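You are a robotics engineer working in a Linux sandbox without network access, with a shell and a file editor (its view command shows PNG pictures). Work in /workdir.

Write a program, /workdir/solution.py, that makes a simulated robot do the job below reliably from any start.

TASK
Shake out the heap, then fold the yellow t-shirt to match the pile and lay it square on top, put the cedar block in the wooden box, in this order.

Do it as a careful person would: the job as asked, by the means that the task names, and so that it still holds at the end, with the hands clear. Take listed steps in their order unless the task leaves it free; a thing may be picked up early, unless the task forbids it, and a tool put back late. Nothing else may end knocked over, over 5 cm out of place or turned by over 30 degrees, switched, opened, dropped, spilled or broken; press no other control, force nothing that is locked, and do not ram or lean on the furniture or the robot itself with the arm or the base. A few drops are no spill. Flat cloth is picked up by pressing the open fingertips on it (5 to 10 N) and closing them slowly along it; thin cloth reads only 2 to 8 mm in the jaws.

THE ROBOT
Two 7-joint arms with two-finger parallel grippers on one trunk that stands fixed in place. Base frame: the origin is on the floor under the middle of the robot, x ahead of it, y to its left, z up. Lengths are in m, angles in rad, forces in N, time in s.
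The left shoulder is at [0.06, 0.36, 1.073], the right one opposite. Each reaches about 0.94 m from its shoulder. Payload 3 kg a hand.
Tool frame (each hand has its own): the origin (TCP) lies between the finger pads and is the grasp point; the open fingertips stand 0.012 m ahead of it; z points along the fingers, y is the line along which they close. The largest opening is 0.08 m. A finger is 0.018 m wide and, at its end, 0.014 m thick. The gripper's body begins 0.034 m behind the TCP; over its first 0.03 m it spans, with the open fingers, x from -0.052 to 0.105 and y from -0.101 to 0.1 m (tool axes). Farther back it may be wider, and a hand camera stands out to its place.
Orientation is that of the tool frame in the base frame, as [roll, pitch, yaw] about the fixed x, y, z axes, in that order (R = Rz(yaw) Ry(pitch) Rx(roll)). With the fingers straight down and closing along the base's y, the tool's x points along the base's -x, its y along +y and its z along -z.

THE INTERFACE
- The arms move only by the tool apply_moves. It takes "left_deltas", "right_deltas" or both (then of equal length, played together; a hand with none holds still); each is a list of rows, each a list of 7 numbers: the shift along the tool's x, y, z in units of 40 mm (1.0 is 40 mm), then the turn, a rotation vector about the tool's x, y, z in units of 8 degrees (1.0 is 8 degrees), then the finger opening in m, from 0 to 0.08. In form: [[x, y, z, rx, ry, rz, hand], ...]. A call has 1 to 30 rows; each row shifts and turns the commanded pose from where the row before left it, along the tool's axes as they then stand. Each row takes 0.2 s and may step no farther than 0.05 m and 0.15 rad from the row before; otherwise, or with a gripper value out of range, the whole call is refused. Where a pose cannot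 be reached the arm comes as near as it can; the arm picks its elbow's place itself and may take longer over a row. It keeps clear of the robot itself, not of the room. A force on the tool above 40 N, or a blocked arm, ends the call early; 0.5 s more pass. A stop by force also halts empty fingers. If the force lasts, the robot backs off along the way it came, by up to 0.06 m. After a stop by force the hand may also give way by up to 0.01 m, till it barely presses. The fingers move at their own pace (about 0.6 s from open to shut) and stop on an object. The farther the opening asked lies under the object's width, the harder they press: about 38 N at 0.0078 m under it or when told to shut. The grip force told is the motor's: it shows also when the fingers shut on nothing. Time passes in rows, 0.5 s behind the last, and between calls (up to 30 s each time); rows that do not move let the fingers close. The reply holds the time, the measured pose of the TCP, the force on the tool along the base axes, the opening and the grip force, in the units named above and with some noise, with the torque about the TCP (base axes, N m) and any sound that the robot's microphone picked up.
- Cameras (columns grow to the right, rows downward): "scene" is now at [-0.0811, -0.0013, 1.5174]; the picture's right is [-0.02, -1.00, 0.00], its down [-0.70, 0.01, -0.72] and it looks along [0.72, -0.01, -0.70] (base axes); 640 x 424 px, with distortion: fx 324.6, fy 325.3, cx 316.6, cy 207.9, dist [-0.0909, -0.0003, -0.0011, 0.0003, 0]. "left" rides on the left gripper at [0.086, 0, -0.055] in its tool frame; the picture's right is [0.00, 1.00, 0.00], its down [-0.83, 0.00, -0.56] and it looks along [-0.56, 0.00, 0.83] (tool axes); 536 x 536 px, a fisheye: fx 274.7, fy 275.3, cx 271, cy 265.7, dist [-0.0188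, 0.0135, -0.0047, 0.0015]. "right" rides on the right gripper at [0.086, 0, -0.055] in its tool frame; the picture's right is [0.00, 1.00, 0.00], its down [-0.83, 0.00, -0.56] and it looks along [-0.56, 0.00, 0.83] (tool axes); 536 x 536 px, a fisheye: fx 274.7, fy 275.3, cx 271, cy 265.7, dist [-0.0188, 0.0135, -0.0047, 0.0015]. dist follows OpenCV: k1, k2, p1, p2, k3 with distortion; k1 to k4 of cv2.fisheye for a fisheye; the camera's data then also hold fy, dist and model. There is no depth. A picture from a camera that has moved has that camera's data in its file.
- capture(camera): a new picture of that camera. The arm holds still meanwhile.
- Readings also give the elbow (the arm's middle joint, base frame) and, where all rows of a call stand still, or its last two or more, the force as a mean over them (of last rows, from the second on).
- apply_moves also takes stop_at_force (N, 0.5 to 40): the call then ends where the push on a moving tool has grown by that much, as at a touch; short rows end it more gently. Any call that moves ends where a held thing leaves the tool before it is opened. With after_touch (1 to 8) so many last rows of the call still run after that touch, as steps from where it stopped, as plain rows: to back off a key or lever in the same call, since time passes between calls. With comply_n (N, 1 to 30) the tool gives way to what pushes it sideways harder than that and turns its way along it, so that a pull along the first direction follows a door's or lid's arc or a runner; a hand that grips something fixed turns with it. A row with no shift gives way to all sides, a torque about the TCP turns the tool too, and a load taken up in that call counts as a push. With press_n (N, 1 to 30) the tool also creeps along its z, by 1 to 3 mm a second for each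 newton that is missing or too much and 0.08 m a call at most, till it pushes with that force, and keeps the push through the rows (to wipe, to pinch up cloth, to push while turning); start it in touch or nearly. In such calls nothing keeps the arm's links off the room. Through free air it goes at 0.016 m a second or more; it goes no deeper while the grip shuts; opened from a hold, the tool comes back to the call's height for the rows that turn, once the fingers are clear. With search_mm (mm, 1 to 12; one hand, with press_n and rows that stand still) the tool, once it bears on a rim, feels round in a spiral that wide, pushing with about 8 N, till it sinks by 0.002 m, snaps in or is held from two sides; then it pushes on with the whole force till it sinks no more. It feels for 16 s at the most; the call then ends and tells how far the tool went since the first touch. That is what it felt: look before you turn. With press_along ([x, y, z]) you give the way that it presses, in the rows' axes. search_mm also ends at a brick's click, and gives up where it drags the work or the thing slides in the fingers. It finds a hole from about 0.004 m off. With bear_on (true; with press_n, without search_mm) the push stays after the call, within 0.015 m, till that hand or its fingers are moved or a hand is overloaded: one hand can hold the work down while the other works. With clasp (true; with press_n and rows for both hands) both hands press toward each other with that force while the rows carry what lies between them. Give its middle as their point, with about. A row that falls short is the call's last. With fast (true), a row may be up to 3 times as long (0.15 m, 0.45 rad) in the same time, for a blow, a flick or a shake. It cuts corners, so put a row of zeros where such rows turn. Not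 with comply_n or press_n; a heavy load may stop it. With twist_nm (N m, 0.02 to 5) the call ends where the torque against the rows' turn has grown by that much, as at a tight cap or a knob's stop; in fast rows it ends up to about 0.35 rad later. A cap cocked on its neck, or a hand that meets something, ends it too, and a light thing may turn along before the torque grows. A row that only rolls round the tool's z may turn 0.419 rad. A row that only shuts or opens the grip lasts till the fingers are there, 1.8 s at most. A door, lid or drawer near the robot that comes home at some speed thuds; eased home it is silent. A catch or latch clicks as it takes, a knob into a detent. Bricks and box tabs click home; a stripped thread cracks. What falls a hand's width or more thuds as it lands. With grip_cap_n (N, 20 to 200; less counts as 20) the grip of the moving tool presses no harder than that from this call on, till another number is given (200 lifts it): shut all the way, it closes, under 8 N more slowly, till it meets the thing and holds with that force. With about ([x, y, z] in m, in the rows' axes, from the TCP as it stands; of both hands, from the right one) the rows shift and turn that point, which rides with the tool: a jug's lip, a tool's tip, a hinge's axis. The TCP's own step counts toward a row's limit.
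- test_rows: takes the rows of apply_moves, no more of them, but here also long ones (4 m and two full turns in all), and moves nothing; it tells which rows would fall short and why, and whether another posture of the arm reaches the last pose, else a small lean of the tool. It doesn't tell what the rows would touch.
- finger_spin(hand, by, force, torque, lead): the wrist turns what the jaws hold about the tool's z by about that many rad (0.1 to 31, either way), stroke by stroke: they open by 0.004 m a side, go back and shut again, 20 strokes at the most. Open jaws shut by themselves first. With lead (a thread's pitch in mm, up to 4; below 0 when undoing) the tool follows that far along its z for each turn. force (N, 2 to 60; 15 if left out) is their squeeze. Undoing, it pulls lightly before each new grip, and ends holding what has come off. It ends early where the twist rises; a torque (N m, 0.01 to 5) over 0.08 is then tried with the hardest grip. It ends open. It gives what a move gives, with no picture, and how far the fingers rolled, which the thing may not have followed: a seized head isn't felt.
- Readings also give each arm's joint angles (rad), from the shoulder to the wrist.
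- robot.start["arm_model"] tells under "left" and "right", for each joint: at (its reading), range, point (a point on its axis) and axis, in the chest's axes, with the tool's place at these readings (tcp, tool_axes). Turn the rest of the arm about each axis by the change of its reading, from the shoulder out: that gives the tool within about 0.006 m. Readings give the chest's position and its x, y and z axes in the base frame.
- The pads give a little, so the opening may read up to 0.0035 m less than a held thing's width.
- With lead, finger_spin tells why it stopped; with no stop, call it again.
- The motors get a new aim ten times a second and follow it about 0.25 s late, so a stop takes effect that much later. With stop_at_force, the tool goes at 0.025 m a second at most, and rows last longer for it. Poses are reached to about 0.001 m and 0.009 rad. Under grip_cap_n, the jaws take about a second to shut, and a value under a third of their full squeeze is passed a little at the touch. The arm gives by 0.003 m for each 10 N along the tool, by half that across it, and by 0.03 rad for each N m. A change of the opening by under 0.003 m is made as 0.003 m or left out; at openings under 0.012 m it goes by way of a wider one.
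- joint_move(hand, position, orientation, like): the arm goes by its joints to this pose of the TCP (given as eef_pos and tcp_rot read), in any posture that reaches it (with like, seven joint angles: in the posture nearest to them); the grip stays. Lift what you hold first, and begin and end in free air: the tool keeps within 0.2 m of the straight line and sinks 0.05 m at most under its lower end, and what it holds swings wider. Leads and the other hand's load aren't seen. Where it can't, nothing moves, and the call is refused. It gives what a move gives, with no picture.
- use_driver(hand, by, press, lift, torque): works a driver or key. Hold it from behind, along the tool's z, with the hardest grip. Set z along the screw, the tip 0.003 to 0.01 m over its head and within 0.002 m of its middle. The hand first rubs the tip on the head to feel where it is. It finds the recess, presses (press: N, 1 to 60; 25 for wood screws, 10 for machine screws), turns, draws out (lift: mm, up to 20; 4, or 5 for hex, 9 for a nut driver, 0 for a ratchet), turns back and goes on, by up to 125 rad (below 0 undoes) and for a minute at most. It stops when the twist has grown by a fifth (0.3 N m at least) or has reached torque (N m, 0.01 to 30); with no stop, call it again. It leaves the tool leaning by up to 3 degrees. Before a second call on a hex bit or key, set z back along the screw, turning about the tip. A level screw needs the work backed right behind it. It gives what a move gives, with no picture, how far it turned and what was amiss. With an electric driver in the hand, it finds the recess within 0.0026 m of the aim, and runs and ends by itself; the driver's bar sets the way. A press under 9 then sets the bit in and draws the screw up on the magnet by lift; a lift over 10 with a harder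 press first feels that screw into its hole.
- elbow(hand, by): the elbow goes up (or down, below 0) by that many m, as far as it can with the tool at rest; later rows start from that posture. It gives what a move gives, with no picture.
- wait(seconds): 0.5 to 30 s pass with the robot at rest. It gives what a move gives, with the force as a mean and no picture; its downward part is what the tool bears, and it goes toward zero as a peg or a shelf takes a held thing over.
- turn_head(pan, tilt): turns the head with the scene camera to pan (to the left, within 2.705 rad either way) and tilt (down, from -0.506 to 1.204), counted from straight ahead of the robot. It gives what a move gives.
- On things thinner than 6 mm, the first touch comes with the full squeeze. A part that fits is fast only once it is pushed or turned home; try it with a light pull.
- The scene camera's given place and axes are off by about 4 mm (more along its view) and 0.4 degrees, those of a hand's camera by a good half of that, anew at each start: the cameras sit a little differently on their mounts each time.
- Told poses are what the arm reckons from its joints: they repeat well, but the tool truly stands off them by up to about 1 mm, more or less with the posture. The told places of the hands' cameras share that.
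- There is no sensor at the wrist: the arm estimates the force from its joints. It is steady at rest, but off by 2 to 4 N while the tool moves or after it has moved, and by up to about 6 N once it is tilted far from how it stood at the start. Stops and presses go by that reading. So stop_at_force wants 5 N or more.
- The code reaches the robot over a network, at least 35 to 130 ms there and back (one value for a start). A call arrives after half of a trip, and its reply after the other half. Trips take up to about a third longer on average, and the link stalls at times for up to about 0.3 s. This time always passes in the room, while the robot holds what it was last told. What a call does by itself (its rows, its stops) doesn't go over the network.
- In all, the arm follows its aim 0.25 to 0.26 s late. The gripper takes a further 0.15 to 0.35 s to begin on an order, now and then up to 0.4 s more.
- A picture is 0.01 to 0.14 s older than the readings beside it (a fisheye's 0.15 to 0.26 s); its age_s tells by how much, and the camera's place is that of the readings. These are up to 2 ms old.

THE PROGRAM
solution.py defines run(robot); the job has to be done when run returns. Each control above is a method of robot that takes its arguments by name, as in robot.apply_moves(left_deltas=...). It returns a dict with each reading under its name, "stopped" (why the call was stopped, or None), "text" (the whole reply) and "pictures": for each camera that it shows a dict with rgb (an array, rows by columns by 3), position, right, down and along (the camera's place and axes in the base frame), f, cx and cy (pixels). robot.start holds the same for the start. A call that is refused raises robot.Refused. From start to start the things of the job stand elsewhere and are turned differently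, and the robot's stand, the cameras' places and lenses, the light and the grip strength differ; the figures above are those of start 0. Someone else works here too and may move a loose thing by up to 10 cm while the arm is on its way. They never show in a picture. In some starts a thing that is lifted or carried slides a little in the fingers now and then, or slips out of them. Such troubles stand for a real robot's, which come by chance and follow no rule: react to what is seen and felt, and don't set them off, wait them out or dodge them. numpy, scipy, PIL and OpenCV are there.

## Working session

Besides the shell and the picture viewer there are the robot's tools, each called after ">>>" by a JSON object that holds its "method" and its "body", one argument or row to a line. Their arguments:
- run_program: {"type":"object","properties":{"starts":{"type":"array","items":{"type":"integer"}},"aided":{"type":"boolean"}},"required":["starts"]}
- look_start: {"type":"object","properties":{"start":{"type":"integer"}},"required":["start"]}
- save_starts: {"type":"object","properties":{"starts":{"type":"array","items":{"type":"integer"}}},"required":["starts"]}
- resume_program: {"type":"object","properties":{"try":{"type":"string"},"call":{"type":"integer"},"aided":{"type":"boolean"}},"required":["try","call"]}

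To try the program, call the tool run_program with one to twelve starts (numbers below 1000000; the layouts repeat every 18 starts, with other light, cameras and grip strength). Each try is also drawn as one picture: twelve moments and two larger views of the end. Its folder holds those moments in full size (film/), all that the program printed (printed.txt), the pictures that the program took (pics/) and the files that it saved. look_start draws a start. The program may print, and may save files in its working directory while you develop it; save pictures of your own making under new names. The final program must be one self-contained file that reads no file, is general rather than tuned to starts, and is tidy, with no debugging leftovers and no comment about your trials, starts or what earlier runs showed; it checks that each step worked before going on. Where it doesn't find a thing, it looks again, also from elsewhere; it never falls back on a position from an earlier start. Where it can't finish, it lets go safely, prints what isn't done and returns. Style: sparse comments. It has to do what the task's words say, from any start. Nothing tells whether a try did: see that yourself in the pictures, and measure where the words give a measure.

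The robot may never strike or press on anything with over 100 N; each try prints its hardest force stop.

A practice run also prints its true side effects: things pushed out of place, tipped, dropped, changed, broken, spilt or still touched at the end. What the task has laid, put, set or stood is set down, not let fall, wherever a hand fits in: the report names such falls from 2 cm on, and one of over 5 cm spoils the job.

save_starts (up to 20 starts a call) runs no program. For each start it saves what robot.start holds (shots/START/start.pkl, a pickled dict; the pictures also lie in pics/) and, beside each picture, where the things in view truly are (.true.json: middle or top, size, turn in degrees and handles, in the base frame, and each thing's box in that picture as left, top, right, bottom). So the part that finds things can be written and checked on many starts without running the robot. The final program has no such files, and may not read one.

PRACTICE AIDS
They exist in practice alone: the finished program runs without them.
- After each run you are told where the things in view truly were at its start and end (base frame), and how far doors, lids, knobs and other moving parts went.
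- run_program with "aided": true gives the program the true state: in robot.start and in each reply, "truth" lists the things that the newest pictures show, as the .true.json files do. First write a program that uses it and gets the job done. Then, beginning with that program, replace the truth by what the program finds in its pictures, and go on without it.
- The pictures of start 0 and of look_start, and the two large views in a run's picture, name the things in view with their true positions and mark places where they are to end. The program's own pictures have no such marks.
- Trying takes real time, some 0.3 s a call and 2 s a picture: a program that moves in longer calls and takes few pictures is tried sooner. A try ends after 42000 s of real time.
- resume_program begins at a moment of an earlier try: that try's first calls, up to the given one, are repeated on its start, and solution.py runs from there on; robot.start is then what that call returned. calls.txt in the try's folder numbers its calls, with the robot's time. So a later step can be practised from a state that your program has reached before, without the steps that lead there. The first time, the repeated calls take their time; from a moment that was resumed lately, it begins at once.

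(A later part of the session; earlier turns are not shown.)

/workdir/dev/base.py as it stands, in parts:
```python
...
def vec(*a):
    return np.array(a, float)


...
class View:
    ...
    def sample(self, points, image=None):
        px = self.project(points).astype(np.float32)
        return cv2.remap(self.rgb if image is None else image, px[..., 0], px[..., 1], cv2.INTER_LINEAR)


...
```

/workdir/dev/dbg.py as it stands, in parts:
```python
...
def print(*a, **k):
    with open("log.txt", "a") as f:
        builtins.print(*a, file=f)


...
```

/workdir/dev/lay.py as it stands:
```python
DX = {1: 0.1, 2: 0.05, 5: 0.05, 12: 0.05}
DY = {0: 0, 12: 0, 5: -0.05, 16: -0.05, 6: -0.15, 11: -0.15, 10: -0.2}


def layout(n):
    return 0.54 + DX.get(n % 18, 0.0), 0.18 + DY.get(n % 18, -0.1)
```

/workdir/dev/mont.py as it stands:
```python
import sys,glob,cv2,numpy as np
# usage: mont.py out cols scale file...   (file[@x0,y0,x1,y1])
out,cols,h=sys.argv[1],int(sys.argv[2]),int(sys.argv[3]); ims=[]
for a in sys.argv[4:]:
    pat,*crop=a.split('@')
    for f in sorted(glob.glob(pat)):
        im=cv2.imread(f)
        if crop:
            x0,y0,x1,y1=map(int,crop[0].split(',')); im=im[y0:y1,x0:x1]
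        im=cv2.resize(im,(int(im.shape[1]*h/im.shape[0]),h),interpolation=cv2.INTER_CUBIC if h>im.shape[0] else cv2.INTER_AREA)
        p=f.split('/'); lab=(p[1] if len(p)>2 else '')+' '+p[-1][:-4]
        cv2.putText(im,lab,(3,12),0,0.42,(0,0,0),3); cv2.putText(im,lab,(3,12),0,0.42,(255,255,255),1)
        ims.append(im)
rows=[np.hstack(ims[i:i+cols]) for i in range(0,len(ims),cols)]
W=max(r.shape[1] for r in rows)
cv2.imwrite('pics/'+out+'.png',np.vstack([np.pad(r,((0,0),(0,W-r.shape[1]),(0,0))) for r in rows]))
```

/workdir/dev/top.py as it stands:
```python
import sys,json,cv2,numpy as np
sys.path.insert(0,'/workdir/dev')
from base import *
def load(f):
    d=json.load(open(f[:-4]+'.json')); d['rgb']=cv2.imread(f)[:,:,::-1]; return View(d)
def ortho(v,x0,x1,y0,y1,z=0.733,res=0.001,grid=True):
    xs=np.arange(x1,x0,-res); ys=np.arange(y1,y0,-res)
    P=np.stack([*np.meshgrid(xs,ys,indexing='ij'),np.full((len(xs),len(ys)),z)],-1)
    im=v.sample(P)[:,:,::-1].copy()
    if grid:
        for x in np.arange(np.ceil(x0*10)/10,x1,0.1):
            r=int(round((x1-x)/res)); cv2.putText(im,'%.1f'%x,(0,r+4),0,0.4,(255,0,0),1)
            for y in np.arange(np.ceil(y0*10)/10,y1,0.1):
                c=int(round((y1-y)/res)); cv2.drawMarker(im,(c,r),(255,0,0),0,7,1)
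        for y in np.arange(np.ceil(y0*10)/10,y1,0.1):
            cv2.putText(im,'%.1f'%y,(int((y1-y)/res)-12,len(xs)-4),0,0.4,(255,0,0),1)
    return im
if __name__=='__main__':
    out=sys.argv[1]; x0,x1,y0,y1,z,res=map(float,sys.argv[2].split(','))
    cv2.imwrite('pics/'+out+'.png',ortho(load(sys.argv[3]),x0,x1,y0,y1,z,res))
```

View /workdir/pics/m.png

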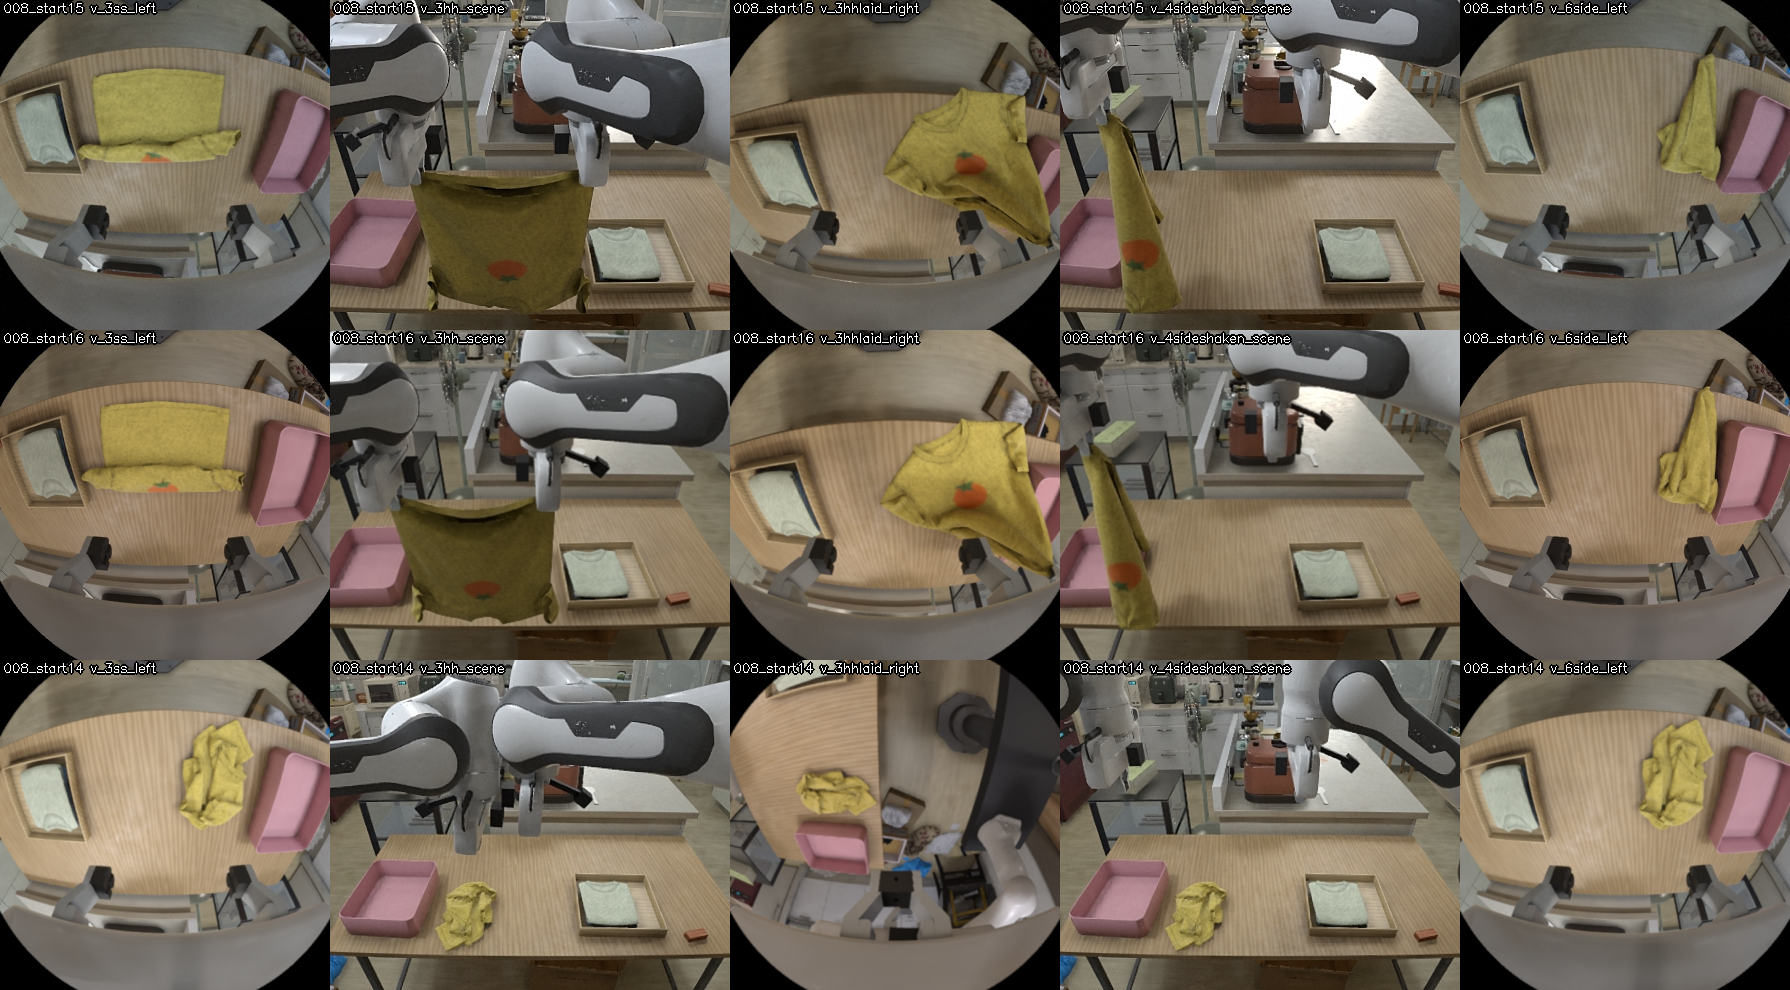

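```bash
cd /workdir; for n in 0 6 7 14 8 1; do echo "== $n"; head -17 runs/008_start$n/log.txt | cut -c1-260 | sed 's/F=\[[^]]*\]//g'; done; grep -h "stop= stopped" runs/008_start7/log.txt | cut -c1-400; grep -il slip runs/008_*/*.txt; head -20 runs/008_start0/calls.txt | cut -c1-200
```

```text
== 0
route X 1 1 0.54 0.18
  # 0heap {'own_corners': [[0.695, 0.356, 0.731], [0.704, 0.284, 0.731], [0.601, 0.228, 0.731], [0.776, 0.332, 0.731]], 'neck': [0.677, 0.193, 0.735], 'lies_open': 0.2, 'top_z': 0.841}
shake real=384 t=12.9 l p=[0.419, 0.059, 1.419] w=0.0039  r p=[0.36, -0.33, 1.0] w=0.0801  stop= None
  # 1hang0 {'own_corners': [[0.443, 0.113, 1.233], [0.37, 0.091, 1.22], [0.384, -0.011, 1.145], [0.469, 0.061, 1.146]], 'neck': [0.425, 0.046, 1.178], 'lies_open': 0.13, 'top_z': 1.431}
air-shut real=628 t=18.3 l p=[0.419, 0.059, 1.419] w=0.0039  r p=[0.39, -0.001, 1.17] w=0.0031  stop= None
shake real=999 t=28.8 l p=[0.361, 0.33, 1.0] w=0.0798  r p=[0.42, -0.06, 1.42] w=0.0031  stop= None
  # 1hang1 {'own_corners': [[0.452, 0.001, 0.965], [0.399, -0.087, 1.123], [0.416, -0.086, 1.411], [0.436, -0.076, 1.107]], 'neck': [0.419, -0.06, 1.364], 'lies_open': 0.08, 'top_z': 1.443}
air-shut real=1158 t=34.6 l p=[0.437, -0.078, 1.133] w=0.0487  r p=[0.42, -0.06, 1.42] w=0.0031  stop= None
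spread real=1317 t=37.9 l p=[0.441, 0.322, 1.15] w=0.0090  r p=[0.44, 0.037, 1.151] w=0.0031  stop= None
  # 2spread {'own_corners': [[0.467, 0.382, 1.015], [0.419, 0.307, 1.108], [0.445, 0.011, 1.142], [0.44, 0.312, 1.094]], 'neck': [0.438, 0.098, 1.103], 'lies_open': 0.19, 'top_z': 1.183}
ss-laid real=1504 t=42.1 l p=[0.775, 0.32, 0.87] w=0.0090  r p=[0.775, 0.039, 0.87] w=0.0031  stop= None
  # 3ss {'own_corners': [[0.819, 0.209, 0.732], [0.719, 0.084, 0.731], [0.715, -0.177, 0.9], [0.769, 0.081, 0.733]], 'neck': [0.704, -0.113, 0.848], 'lies_open': 0.25, 'top_z': 0.93}
pinch-down real=1772 t=50.8 l p=[0.739, 0.095, 0.754] w=0.0448  r p=[0.71, -0.15, 0.909] w=0.0031  stop= None
pinch-shut real=2044 t=57.1 l p=[0.74, 0.094, 0.755] w=0.0076  r p=[0.71, -0.15, 0.909] w=0.0031  stop= None
  # 4side {'own_corners': [[0.588, 0.391, 1.157], [0.511, 0.29, 1.101], [0.543, 0.039, 1.32], [0.559, 0.349, 1.242]], 'neck': [0.539, 0.132, 1.286], 'lies_open': 0.15, 'top_z': 1.35}
shake real=2224 t=62.6 l p=[0.541, 0.373, 1.269] w=0.0067  r p=[0.539, 0.065, 1.33] w=0.0031  stop= None
  # 4sideshaken {'own_corners': [[0.585, 0.383, 1.154], [0.512, 0.288, 1.098], [0.543, 0.039, 1.319], [0.559, 0.348, 1.242]], 'neck': [0.539, 0.132, 1.285], 'lies_open': 0.15, 'top_z': 1.348}
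== 6
route X 1 0 0.54 0.03
  # 0heap {'own_corners': [[0.685, 0.054, 0.731], [0.676, 0.126, 0.731], [0.779, 0.182, 0.731], [0.604, 0.078, 0.731]], 'neck': [0.703, 0.217, 0.735], 'lies_open': 0.21, 'top_z': 0.841}
shake real=373 t=13.5 l p=[0.418, 0.06, 1.42] w=0.0041  r p=[0.36, -0.33, 1.0] w=0.0799  stop= None
  # 1hang0 {'own_corners': [[0.398, 0.001, 1.233], [0.477, 0.018, 1.216], [0.433, 0.123, 1.152], [0.364, 0.053, 1.153]], 'neck': [0.409, 0.073, 1.192], 'lies_open': 0.13, 'top_z': 1.432}
air-shut real=716 t=20.9 l p=[0.418, 0.06, 1.42] w=0.0041  r p=[0.434, 0.122, 1.174] w=0.0000  stop= None
shake real=888 t=32.6 l p=[0.36, 0.331, 0.999] w=0.0797  r p=[0.42, -0.059, 1.419] w=0.0000  stop= None
  # 1hang1 {'own_corners': [[0.528, 0.02, 0.006], [0.575, 0.229, 0.002], [0.475, 0.331, 0.001], [0.339, 0.179, 0.042]], 'neck': [0.426, 0.25, 0.002], 'lies_open': 0.35, 'top_z': 0.052}
air-shut real=939 t=46.8 l p=[0.412, 0.416, 0.356] w=0.0000  r p=[0.42, -0.058, 1.42] w=0.0000  stop= None
spread real=955 t=52.1 l p=[0.436, 0.743, 1.149] w=0.0000  r p=[0.437, -0.68, 1.148] w=0.0000  stop= None
  # 2spread {'own_corners': [[0.528, 0.02, 0.006], [0.575, 0.229, 0.002], [0.475, 0.331, 0.001], [0.339, 0.179, 0.042]], 'neck': [0.426, 0.25, 0.002], 'lies_open': 0.35, 'top_z': 0.052}
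ss-laid real=966 t=55.4 l p=[0.775, 0.739, 0.872] w=0.0000  r p=[0.776, -0.68, 0.872] w=0.0000  stop= None
  # 3ss {'own_corners': [[0.528, 0.02, 0.006], [0.575, 0.229, 0.002], [0.475, 0.331, 0.001], [0.339, 0.179, 0.042]], 'neck': [0.426, 0.25, 0.002], 'lies_open': 0.35, 'top_z': 0.052}
pinch-down real=992 t=63.6 l p=[0.546, 0.031, 0.749] w=0.0451  r p=[0.709, -0.3, 0.912] w=0.0000  stop= None
pinch-shut real=998 t=65.6 l p=[0.546, 0.03, 0.742] w=0.0000  r p=[0.709, -0.3, 0.912] w=0.0000  stop= None
  # 4side {'own_corners': [[0.528, 0.02, 0.006], [0.575, 0.229, 0.002], [0.475, 0.331, 0.001], [0.339, 0.179, 0.042]], 'neck': [0.426, 0.25, 0.002], 'lies_open': 0.35, 'top_z': 0.052}
shake real=1014 t=70.7 l p=[0.539, 0.225, 1.269] w=0.0000  r p=[0.542, -0.085, 1.331] w=0.0000  stop= None
  # 4sideshaken {'own_corners': [[0.528, 0.02, 0.006], [0.575, 0.229, 0.002], [0.475, 0.331, 0.001], [0.339, 0.179, 0.042]], 'neck': [0.426, 0.25, 0.002], 'lies_open': 0.35, 'top_z': 0.052}
== 7
route F 0 0 0.54 0.07999999999999999
  # 0heap {'own_corners': [[0.685, 0.104, 0.731], [0.676, 0.176, 0.731], [0.779, 0.232, 0.731], [0.604, 0.128, 0.731]], 'neck': [0.703, 0.267, 0.735], 'lies_open': 0.21, 'top_z': 0.841}
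pinch-down real=80 t=5.9 l p=[0.62, 0.138, 0.754] w=0.0499  r p=[0.36, -0.33, 1.0] w=0.0800  stop= None
pinch-shut real=252 t=8.7 l p=[0.621, 0.138, 0.754] w=0.0039  r p=[0.36, -0.33, 1.0] w=0.0800  stop= None
shake real=485 t=14.1 l p=[0.422, 0.061, 1.418] w=0.0039  r p=[0.36, -0.33, 1.001] w=0.0800  stop= None
  # 1hang0 {'own_corners': [[0.412, 0.0, 1.202], [0.477, 0.059, 1.126], [0.44, 0.084, 1.114], [0.379, 0.047, 1.35]], 'neck': [0.392, 0.076, 1.224], 'lies_open': 0.1, 'top_z': 1.422}
air-shut real=728 t=21.1 l p=[0.421, 0.061, 1.418] w=0.0039  r p=[0.438, 0.087, 1.14] w=0.0000  stop= None
spread real=859 t=24.7 l p=[0.441, 0.217, 1.149] w=0.0039  r p=[0.44, -0.057, 1.149] w=0.0000  stop= None
  # 2spread {'own_corners': [[0.426, 0.16, 0.927], [0.497, 0.193, 0.857], [0.466, 0.225, 0.844], [0.395, 0.214, 1.082]], 'neck': [0.415, 0.237, 0.955], 'lies_open': 0.1, 'top_z': 1.153}
ss-laid real=984 t=28.8 l p=[0.775, 0.216, 0.872] w=0.0039  r p=[0.775, -0.058, 0.87] w=0.0000  stop= None
  # 3ss {'own_corners': [[0.645, 0.114, 0.735], [0.569, 0.208, 0.731], [0.554, 0.231, 0.741], [0.74, 0.2, 0.773]], 'neck': [0.655, 0.246, 0.758], 'lies_open': 0.3, 'top_z': 0.794}
pinch-down real=1090 t=37.3 l p=[0.661, 0.127, 0.749] w=0.0451  r p=[0.71, -0.25, 0.909] w=0.0000  stop= None
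pinch-shut real=1174 t=40.0 l p=[0.662, 0.126, 0.748] w=0.0067  r p=[0.71, -0.25, 0.909] w=0.0000  stop= None
  # 4side {'own_corners': [[0.537, 0.296, 1.253], [0.538, 0.338, 1.171], [0.541, 0.315, 0.892], [0.536, 0.208, 0.955]], 'neck': [0.548, 0.272, 0.881], 'lies_open': 0.1, 'top_z': 1.276}
shake real=1372 t=46.6 l p=[0.54, 0.277, 1.266] w=0.0062  r p=[0.54, -0.035, 1.33] w=0.0000  stop= None
  # 4sideshaken {'own_corners': [[0.537, 0.297, 1.254], [0.537, 0.337, 1.17], [0.543, 0.308, 0.892], [0.533, 0.203, 0.955]], 'neck': [0.546, 0.268, 0.881], 'lies_open': 0.1, 'top_z': 1.277}
  # 5out {'own_corners': [[0.892, 0.294, 1.156], [0.89, 0.318, 1.071], [0.915, 0.299, 0.8], [0.831, 0.256, 0.843]], 'neck': [0.918, 0.246, 0.789], 'lies_open': 0.11, 'top_z': 1.182}
== 14
route Y 0 1 0.54 0.07999999999999999
  # 0heap {'own_corners': [[0.685, 0.104, 0.731], [0.676, 0.176, 0.731], [0.779, 0.232, 0.731], [0.604, 0.128, 0.731]], 'neck': [0.703, 0.267, 0.735], 'lies_open': 0.21, 'top_z': 0.841}
pinch-down real=79 t=5.4 l p=[0.62, 0.139, 0.754] w=0.0502  r p=[0.359, -0.33, 1.0] w=0.0802  stop= None
pinch-shut real=266 t=8.2 l p=[0.62, 0.138, 0.754] w=0.0046  r p=[0.359, -0.33, 1.0] w=0.0802  stop= None
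shake real=493 t=13.4 l p=[0.423, 0.061, 1.418] w=0.0042  r p=[0.36, -0.33, 1.0] w=0.0802  stop= None
  # 1hang0 {'own_corners': [[0.42, 0.008, 1.213], [0.467, 0.036, 1.128], [0.434, 0.093, 1.115], [0.391, 0.042, 1.348]], 'neck': [0.4, 0.067, 1.224], 'lies_open': 0.11, 'top_z': 1.423}
air-shut real=776 t=20.5 l p=[0.423, 0.061, 1.418] w=0.0042  r p=[0.435, 0.095, 1.139] w=0.0000  stop= None
spread real=931 t=24.1 l p=[0.441, 0.217, 1.149] w=0.0042  r p=[0.44, -0.058, 1.15] w=0.0000  stop= None
  # 2spread {'own_corners': [[0.431, 0.169, 0.944], [0.481, 0.18, 0.857], [0.458, 0.235, 0.844], [0.404, 0.207, 1.079]], 'neck': [0.419, 0.229, 0.954], 'lies_open': 0.11, 'top_z': 1.154}
ss-laid real=1076 t=28.1 l p=[0.774, 0.216, 0.869] w=0.0042  r p=[0.774, -0.058, 0.869] w=0.0000  stop= None
  # 3ss {'own_corners': [[0.652, 0.147, 0.76], [0.57, 0.183, 0.732], [0.555, 0.235, 0.739], [0.753, 0.205, 0.766]], 'neck': [0.658, 0.229, 0.753], 'lies_open': 0.28, 'top_z': 0.798}
pinch-down real=1250 t=42.6 l p=[0.586, 0.161, 0.8] w=0.0448  r p=[0.633, 0.075, 0.85] w=0.0448  stop= None
pinch-shut real=1260 t=45.1 l p=[0.585, 0.163, 0.788] w=0.0000  r p=[0.635, 0.074, 0.838] w=0.0000  stop= None
  # 3hh {'own_corners': [[0.652, 0.147, 0.76], [0.57, 0.183, 0.732], [0.555, 0.235, 0.739], [0.753, 0.205, 0.766]], 'neck': [0.658, 0.229, 0.753], 'lies_open': 0.28, 'top_z': 0.798}
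  # 3hhlaid {'own_corners': [[0.652, 0.147, 0.76], [0.57, 0.183, 0.732], [0.555, 0.235, 0.739], [0.753, 0.205, 0.766]], 'neck': [0.658, 0.229, 0.753], 'lies_open': 0.28, 'top_z': 0.798}
pinch-down real=1325 t=58.4 l p=[0.466, 0.11, 1.152] w=0.0000  r p=[0.482, 0.011, 1.179] w=0.0448  stop= None
pinch-shut real=1340 t=62.5 l p=[0.466, 0.11, 1.152] w=0.0000  r p=[0.48, 0.011, 1.18] w=0.0448  stop= None
== 8
route Z 0 1 0.54 0.07999999999999999
  # 0heap {'own_corners': [[0.695, 0.256, 0.731], [0.704, 0.184, 0.731], [0.601, 0.128, 0.731], [0.776, 0.232, 0.731]], 'neck': [0.677, 0.093, 0.735], 'lies_open': 0.2, 'top_z': 0.841}
pinch-down real=60 t=5.8 l p=[0.618, 0.136, 0.751] w=0.0499  r p=[0.36, -0.33, 1.0] w=0.0801  stop= None
pinch-shut real=411 t=12.0 l p=[0.62, 0.136, 0.749] w=0.0034  r p=[0.36, -0.33, 1.0] w=0.0801  stop= None
shake real=614 t=17.4 l p=[0.427, 0.062, 1.419] w=0.0031  r p=[0.361, -0.33, 1.0] w=0.0801  stop= None
  # 1hang0 {'own_corners': [[0.462, 0.091, 0.974], [0.388, 0.044, 1.127], [0.399, 0.055, 1.408], [0.434, 0.002, 0.977]], 'neck': [0.419, 0.092, 1.187], 'lies_open': 0.09, 'top_z': 1.431}
air-shut real=795 t=23.1 l p=[0.427, 0.062, 1.419] w=0.0031  r p=[0.434, 0.011, 1.0] w=0.0034  stop= None
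spread real=914 t=26.6 l p=[0.44, 0.286, 1.15] w=0.0031  r p=[0.439, -0.126, 1.151] w=0.0034  stop= None
  # 2spread {'own_corners': [[0.445, -0.061, 0.856], [0.427, 0.233, 0.858], [0.412, 0.29, 1.141], [0.431, -0.149, 1.147]], 'neck': [0.446, 0.077, 1.054], 'lies_open': 0.16, 'top_z': 1.173}
ss-laid real=1037 t=30.6 l p=[0.774, 0.289, 0.871] w=0.0031  r p=[0.773, -0.125, 0.869] w=0.0034  stop= None
  # 3ss {'own_corners': [[0.513, -0.138, 0.712], [0.675, 0.128, 0.738], [0.808, 0.103, 0.731], [0.702, -0.272, 0.905]], 'neck': [0.746, -0.113, 0.75], 'lies_open': 0.51, 'top_z': 0.93}
pinch-down real=1311 t=39.4 l p=[0.53, -0.126, 0.749] w=0.0445  r p=[0.71, -0.249, 0.909] w=0.0034  stop= None
pinch-shut real=1413 t=42.4 l p=[0.528, -0.126, 0.73] w=0.0036  r p=[0.71, -0.249, 0.909] w=0.0034  stop= None
  # 4side {'own_corners': [[0.535, 0.283, 1.22], [0.563, 0.302, 1.018], [0.569, 0.06, 0.913], [0.531, -0.055, 1.326]], 'neck': [0.544, 0.097, 1.164], 'lies_open': 0.13, 'top_z': 1.349}
shake real=1590 t=47.9 l p=[0.542, 0.278, 1.266] w=0.0031  r p=[0.54, -0.035, 1.33] w=0.0034  stop= None
  # 4sideshaken {'own_corners': [[0.535, 0.283, 1.221], [0.587, 0.297, 1.019], [0.579, 0.042, 0.913], [0.531, -0.055, 1.326]], 'neck': [0.554, 0.093, 1.164], 'lies_open': 0.12, 'top_z': 1.35}
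  # 5out {'own_corners': [[0.905, 0.277, 1.125], [0.96, 0.282, 0.929], [0.951, 0.031, 0.824], [0.89, -0.05, 1.214]], 'neck': [0.903, 0.087, 1.07], 'lies_open': 0.13, 'top_z': 1.251}
== 1
route F 0 1 0.64 0.07999999999999999
  # 0heap {'own_corners': [[0.795, 0.256, 0.731], [0.804, 0.184, 0.731], [0.701, 0.128, 0.731], [0.876, 0.232, 0.731]], 'neck': [0.777, 0.093, 0.735], 'lies_open': 0.2, 'top_z': 0.841}
pinch-down real=62 t=6.7 l p=[0.718, 0.136, 0.751] w=0.0499  r p=[0.36, -0.33, 1.0] w=0.0800  stop= None
pinch-shut real=426 t=12.9 l p=[0.719, 0.135, 0.749] w=0.0035  r p=[0.36, -0.33, 1.0] w=0.0800  stop= None
shake real=666 t=19.8 l p=[0.425, 0.06, 1.42] w=0.0032  r p=[0.36, -0.33, 1.0] w=0.0800  stop= None
  # 1hang0 {'own_corners': [[0.476, 0.065, 0.967], [0.381, 0.054, 1.124], [0.4, 0.051, 1.405], [0.411, 0.016, 0.975]], 'neck': [0.426, 0.094, 1.186], 'lies_open': 0.1, 'top_z': 1.432}
air-shut real=829 t=25.3 l p=[0.426, 0.06, 1.42] w=0.0032  r p=[0.414, 0.024, 0.999] w=0.0035  stop= None
spread real=946 t=28.9 l p=[0.539, 0.287, 1.15] w=0.0032  r p=[0.54, -0.127, 1.15] w=0.0035  stop= None
  # 2spread {'own_corners': [[0.554, -0.065, 0.853], [0.563, 0.236, 0.853], [0.513, 0.289, 1.142], [0.539, -0.148, 1.144]], 'neck': [0.545, 0.076, 1.06], 'lies_open': 0.17, 'top_z': 1.171}
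ss-laid real=1066 t=32.9 l p=[0.875, 0.284, 0.87] w=0.0032  r p=[0.876, -0.127, 0.87] w=0.0035  stop= None
  # 3ss {'own_corners': [[0.609, -0.144, 0.712], [0.765, 0.129, 0.734], [0.907, 0.1, 0.731], [0.808, -0.272, 0.903]], 'neck': [0.849, -0.118, 0.755], 'lies_open': 0.52, 'top_z': 0.926}
pinch-down real=1333 t=41.3 l p=[0.626, -0.132, 0.749] w=0.0445  r p=[0.81, -0.25, 0.91] w=0.0035  stop= None
pinch-shut real=1504 t=46.5 l p=[0.626, -0.133, 0.698] w=0.0000  r p=[0.81, -0.25, 0.91] w=0.0035  stop= None
  # 4side {'own_corners': [[0.666, -0.079, 1.038], [0.662, -0.059, 0.876], [0.625, 0.048, 0.913], [0.639, -0.057, 1.322]], 'neck': [0.658, -0.011, 1.137], 'lies_open': 0.13, 'top_z': 1.347}
shake real=1674 t=52.7 l p=[0.641, 0.276, 1.267] w=0.0000  r p=[0.64, -0.036, 1.33] w=0.0035  stop= None
  # 4sideshaken {'own_corners': [[0.652, -0.071, 1.034], [0.662, -0.05, 0.87], [0.604, 0.054, 0.912], [0.639, -0.057, 1.322]], 'neck': [0.657, -0.011, 1.137], 'lies_open': 0.13, 'top_z': 1.348}
  # 5out {'own_corners': [[0.819, -0.075, 0.938], [0.82, -0.049, 0.774], [0.765, 0.049, 0.815], [0.822, -0.054, 1.219]], 'neck': [0.83, -0.007, 1.037], 'lies_open': 0.13, 'top_z': 1.246}
pinch-down real=1739 t=64.6 l p=[0.551, 0.294, 0.774] w=0.0446 F=[1.5, 0.1, -2.9] r p=[0.791, 0.134, 0.779] w=0.0451 F=[-0.9, -1.4, -5.0] stop= stopped in row 21 (right hand): the force on the tool passed its limit at 99 N (the readings are from after the stop); the commanded pose is now the measured one
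pinch-down real=2068 t=88.8 l p=[0.587, 0.415, 0.83] w=0.0451 F=[1.0, 1.9, -0.8] r p=[0.514, 0.296, 0.815] w=0.0451 F=[-0.9, 0.0, -1.0] stop= stopped in row 3 (left hand): the force on the tool passed its limit at 53 N (the readings are from after the stop) (hand on the other arm); the commanded pose is now the measured one
pinch-down real=2271 t=112.7 l p=[0.502, 0.401, 1.099] w=0.0798 F=[0.0, 1.4, -0.2] r p=[0.67, 0.281, 0.777] w=0.0598 F=[-1.1, 0.6, 0.2] stop= stopped in row 21 (right hand): the force on the tool passed its limit at 40 N (the readings are from after the stop); the commanded pose is now the measured one
1 1.2 s turn_head
2 3.2 s apply_moves
3 3.3 s capture
4 7.4 s apply_moves
5 10.0 s apply_moves
6 12.9 s apply_moves
7 14.0 s wait
8 14.1 s capture
9 14.3 s capture
10 17.0 s apply_moves
11 18.3 s apply_moves
12 22.6 s apply_moves
13 25.2 s apply_moves
14 28.8 s apply_moves
15 30.0 s wait
16 30.1 s capture
17 30.3 s capture
18 33.1 s apply_moves
19 34.6 s apply_moves
20 37.9 s apply_moves
```

```bash
cd /workdir; python3 dev/mont.py m 6 300 runs/008_start0/v_1hang*_scene.png@200,0,460,330 runs/008_start0/v_1hang*_right.png runs/008_start0/v_1hang1_left.png runs/008_start0/v_2spread_scene.png@120,0,520,330 runs/008_start6/v_1hang*_scene.png@200,0,460,330 runs/008_start6/v_1hang0_right.png runs/008_start6/v_1hang1_left.png runs/008_start6/v_2spread_scene.png@120,0,520,330 runs/008_start{3,9,13,15,16,1}/v_1hang0_right.png runs/008_start{3,4}/v_0heap_left.png runs/008_start{4,7,14}/v_1hang0_scene.png@200,0,460,330
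```

```text
(no output)
```

View /workdir/pics/m.png

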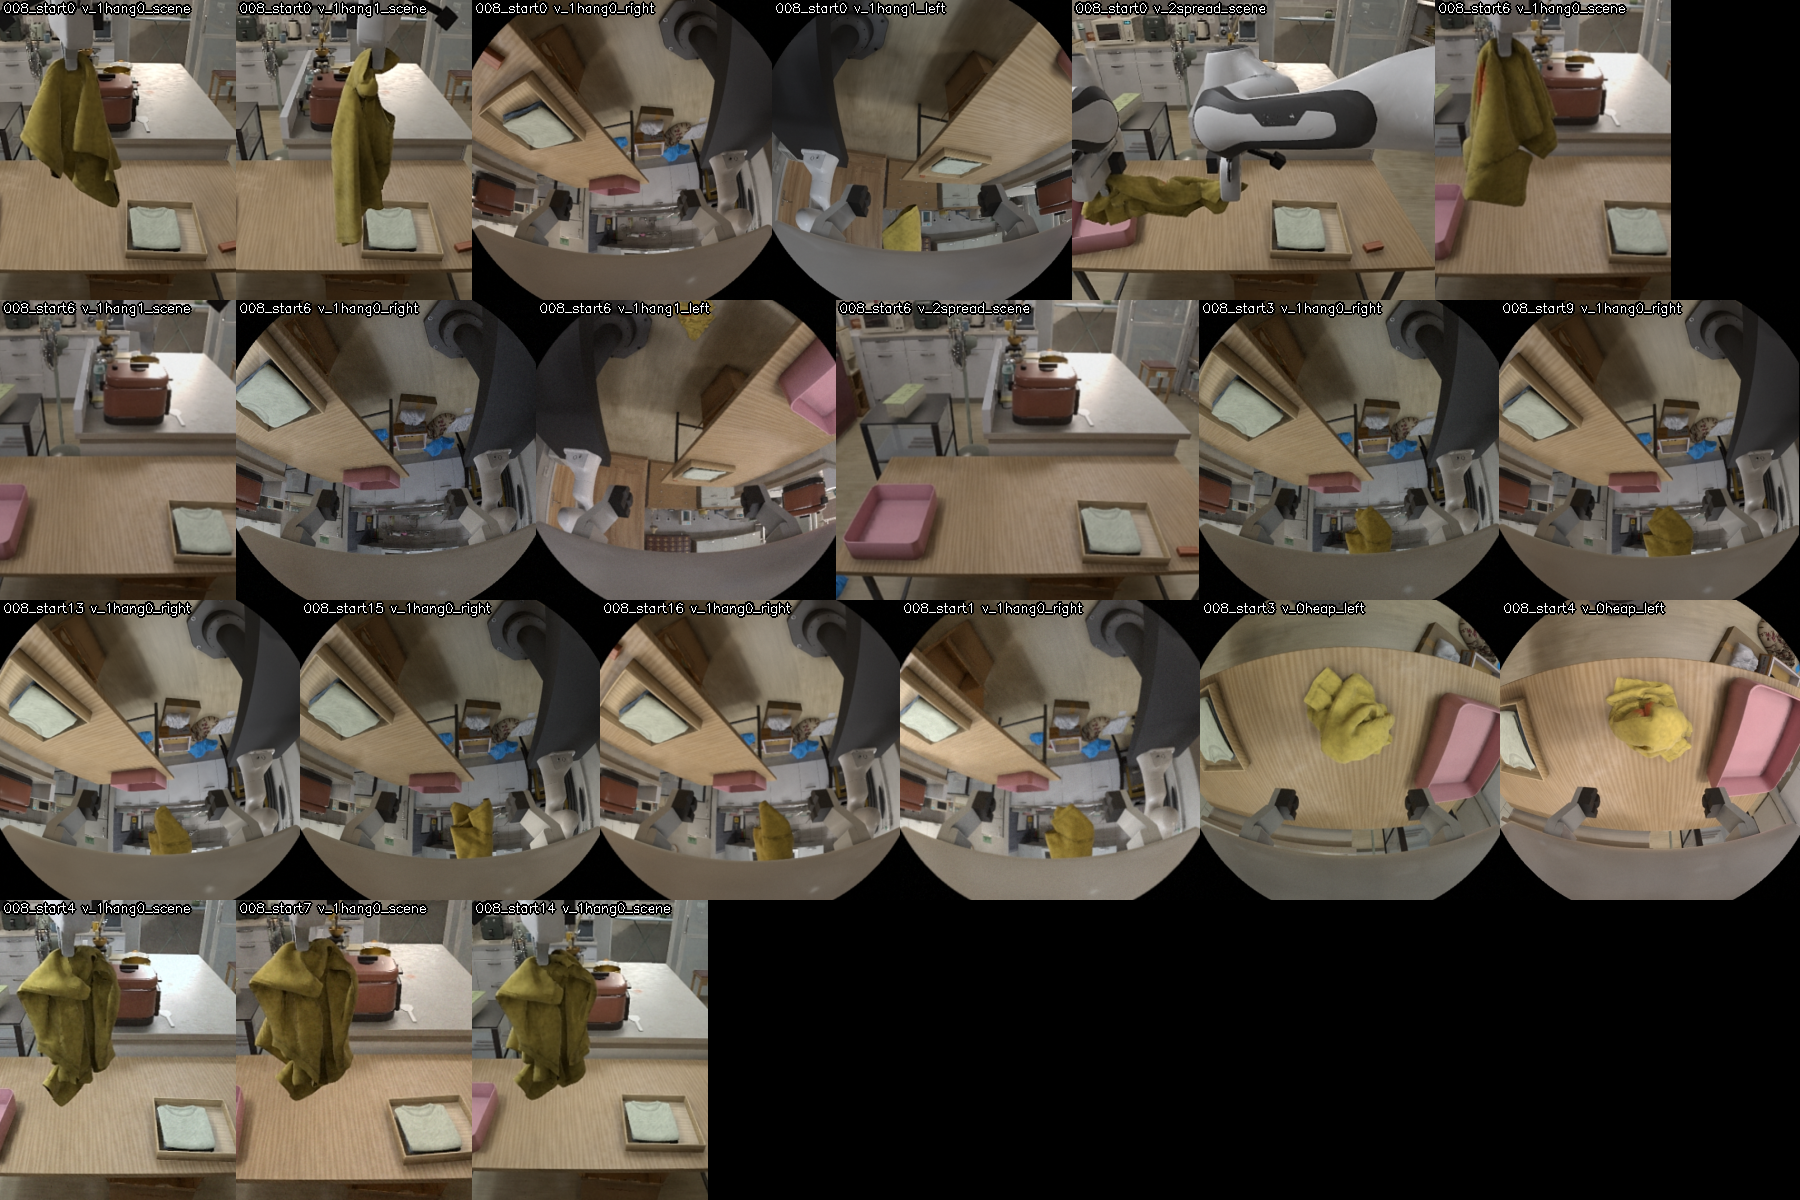

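```bash
cd /workdir
cat > dev/sight.py <<'EOF'


def tint(rgb):
    """Log colour ratios: green to red and blue to green."""
    log = np.log(cv2.GaussianBlur(rgb.astype(np.float32), (0, 0), 0.8) + 4.0)
    return np.dstack([log[..., 1] - log[..., 0], log[..., 2] - log[..., 1]])


class Plan:
    """A picture seen from straight above, on a level plane."""

    def __init__(self, view, xs, ys, z, cell=0.002):
        self.cell, self.origin = cell, vec(xs[0], ys[0])
        self.xy = np.stack(np.meshgrid(np.arange(*xs, cell), np.arange(*ys, cell), indexing="ij"), -1)
        points = np.dstack([self.xy, np.full(self.xy.shape[:2], z)])
        self.rgb = view.sample(points)
        self.tint = view.sample(points, tint(view.rgb))

    def at(self, image, points):
        index = (np.asarray(points, float) - self.origin) / self.cell
        return ndimage.map_coordinates(image.astype(np.float32), np.moveaxis(index, -1, 0), order=1)


def largest(mask):
    labels, count = ndimage.label(mask)
    return labels == 1 + np.argmax(np.bincount(labels.ravel())[1:]) if count else mask


def yellow(tints, wood):
    a, b = np.moveaxis(tints - wood, -1, 0)
    return ndimage.binary_opening(b + 0.3 * np.minimum(a, 0.0) < -0.23, iterations=1)
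EOF
cat > dev/t_mask.py <<'EOF'
import sys,glob; sys.path.insert(0,'/workdir/dev')
from top import *
exec(open('/workdir/dev/sight.py').read()); exec(open('/workdir/dev/lay.py').read())
import re
out=[]
for f in sys.argv[1:]:
    n=int(re.search(r'start(\d+)',f).group(1)); e,yc=layout(n)
    P=Plan(load(f),(e-0.05,e+0.45),(yc-0.3,yc+0.3),0.735)
    t=P.tint[35:,40:-40].reshape(-1,2); t=t[P.rgb[35:,40:-40].reshape(-1,3).min(1)>30]
    wood=np.median(t[t[:,1]>np.percentile(t[:,1],55)],0)
    m=yellow(P.tint,wood); print(f,wood.round(2),np.median(P.tint[m]-wood,0).round(2), (largest(m).sum()*4e-6).round(3))
    im=P.rgb[:,:,::-1].copy(); im[m^ndimage.binary_erosion(m)]=(255,0,0); out.append(im[::-1,::-1])
while len(out)%6: out.append(out[0]*0)
cv2.imwrite('pics/m.png',np.vstack([np.hstack(out[i:i+6]) for i in range(0,len(out),6)]))
EOF
python3 dev/t_mask.py runs/008_start*/v_3ss_left.png runs/008_start*/v_0heap_left.png; grep -n "" runs/008_start16/calls.txt | sed -n 1,40p
```

```text
runs/008_start0/v_3ss_left.png [-0.12 -0.19] [ 0.03 -0.43] 0.039
runs/008_start1/v_3ss_left.png [-0.17 -0.21] [ 0.02 -0.43] 0.087
runs/008_start13/v_3ss_left.png [-0.13 -0.23] [ 0.03 -0.41] 0.087
runs/008_start14/v_3ss_left.png [-0.12 -0.19] [ 0.03 -0.4 ] 0.042
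runs/008_start15/v_3ss_left.png [-0.09 -0.17] [ 0.04 -0.41] 0.087
runs/008_start16/v_3ss_left.png [-0.17 -0.23] [ 0.04 -0.4 ] 0.085
runs/008_start3/v_3ss_left.png [-0.13 -0.26] [ 0.03 -0.43] 0.081
runs/008_start4/v_3ss_left.png [-0.17 -0.23] [ 0.03 -0.4 ] 0.042
runs/008_start6/v_3ss_left.png [-0.15 -0.18] [-0.04 -0.42] 0.002
runs/008_start7/v_3ss_left.png [-0.1  -0.16] [ 0.02 -0.39] 0.048
runs/008_start8/v_3ss_left.png [-0.16 -0.22] [ 0.03 -0.42] 0.082
runs/008_start9/v_3ss_left.png [-0.2  -0.28] [ 0.03 -0.43] 0.086
runs/008_start0/v_0heap_left.png [-0.12 -0.18] [ 0.03 -0.43] 0.033
runs/008_start1/v_0heap_left.png [-0.16 -0.18] [ 0.   -0.44] 0.034
runs/008_start13/v_0heap_left.png [-0.13 -0.22] [ 0.03 -0.41] 0.034
runs/008_start14/v_0heap_left.png [-0.12 -0.18] [ 0.02 -0.4 ] 0.03
runs/008_start15/v_0heap_left.png [-0.08 -0.15] [ 0.02 -0.43] 0.033
runs/008_start16/v_0heap_left.png [-0.16 -0.21] [ 0.03 -0.42] 0.033
runs/008_start3/v_0heap_left.png [-0.13 -0.25] [ 0.03 -0.42] 0.034
runs/008_start4/v_0heap_left.png [-0.17 -0.22] [ 0.02 -0.39] 0.03
runs/008_start6/v_0heap_left.png [-0.15 -0.17] [ 0.01 -0.43] 0.031
runs/008_start7/v_0heap_left.png [-0.1  -0.16] [ 0.02 -0.4 ] 0.031
runs/008_start8/v_0heap_left.png [-0.16 -0.22] [ 0.03 -0.4 ] 0.033
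runs/008_start9/v_0heap_left.png [-0.2  -0.26] [ 0.02 -0.43] 0.035
1:1 1.2 s turn_head
2:2 3.0 s apply_moves
3:3 3.1 s capture
4:4 5.9 s apply_moves
5:5 12.1 s apply_moves
6:6 14.6 s apply_moves
7:7 17.4 s apply_moves
8:8 18.5 s wait
9:9 18.6 s capture
10:10 18.7 s capture
11:11 21.1 s apply_moves
12:12 22.7 s apply_moves
13:13 26.1 s apply_moves
14:14 26.2 s capture
15:15 29.4 s apply_moves
16:16 31.8 s apply_moves
17:17 34.5 s apply_moves
18:18 34.6 s capture
19:19 34.7 s capture
20:20 38.9 s apply_moves
21:21 41.3 s apply_moves
22:22 44.2 s apply_moves
23:23 44.3 s capture
24:24 47.5 s apply_moves
25:25 54.1 s apply_moves
26:26 54.1 s capture
27:27 54.3 s capture
28:28 57.1 s apply_moves
29:29 59.4 s apply_moves
30:30 62.0 s apply_moves
31:31 62.1 s capture
32:32 65.1 s apply_moves
33:33 65.2 s capture
34:34 68.3 s apply_moves
35:35 68.4 s capture
36:36 73.5 s apply_moves
37:37 74.7 s apply_moves
38:38 76.4 s apply_moves
39:39 76.5 s capture
40:40 76.6 s captureTraceback (most recent call last):
  File "/workdir/dev/t_mask.py", line 14, in <module>
    cv2.imwrite('pics/m.png',np.vstack([np.hstack(out[i:i+6]) for i in range(0,len(out),6)]))
                                        ~~~~~~~~~^^^^^^^^^^^^
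    return _nx.concatenate(arrs, 1, dtype=dtype, casting=casting)
           ~~~~~~~~~~~~~~~^^^^^^^^^^^^^^^^^^^^^^^^^^^^^^^^^^^^^^^
ValueError: all the input array dimensions except for the concatenation axis must match exactly, but along dimension 0, the array at index 0 has size 250 and the array at index 1 has size 251
```

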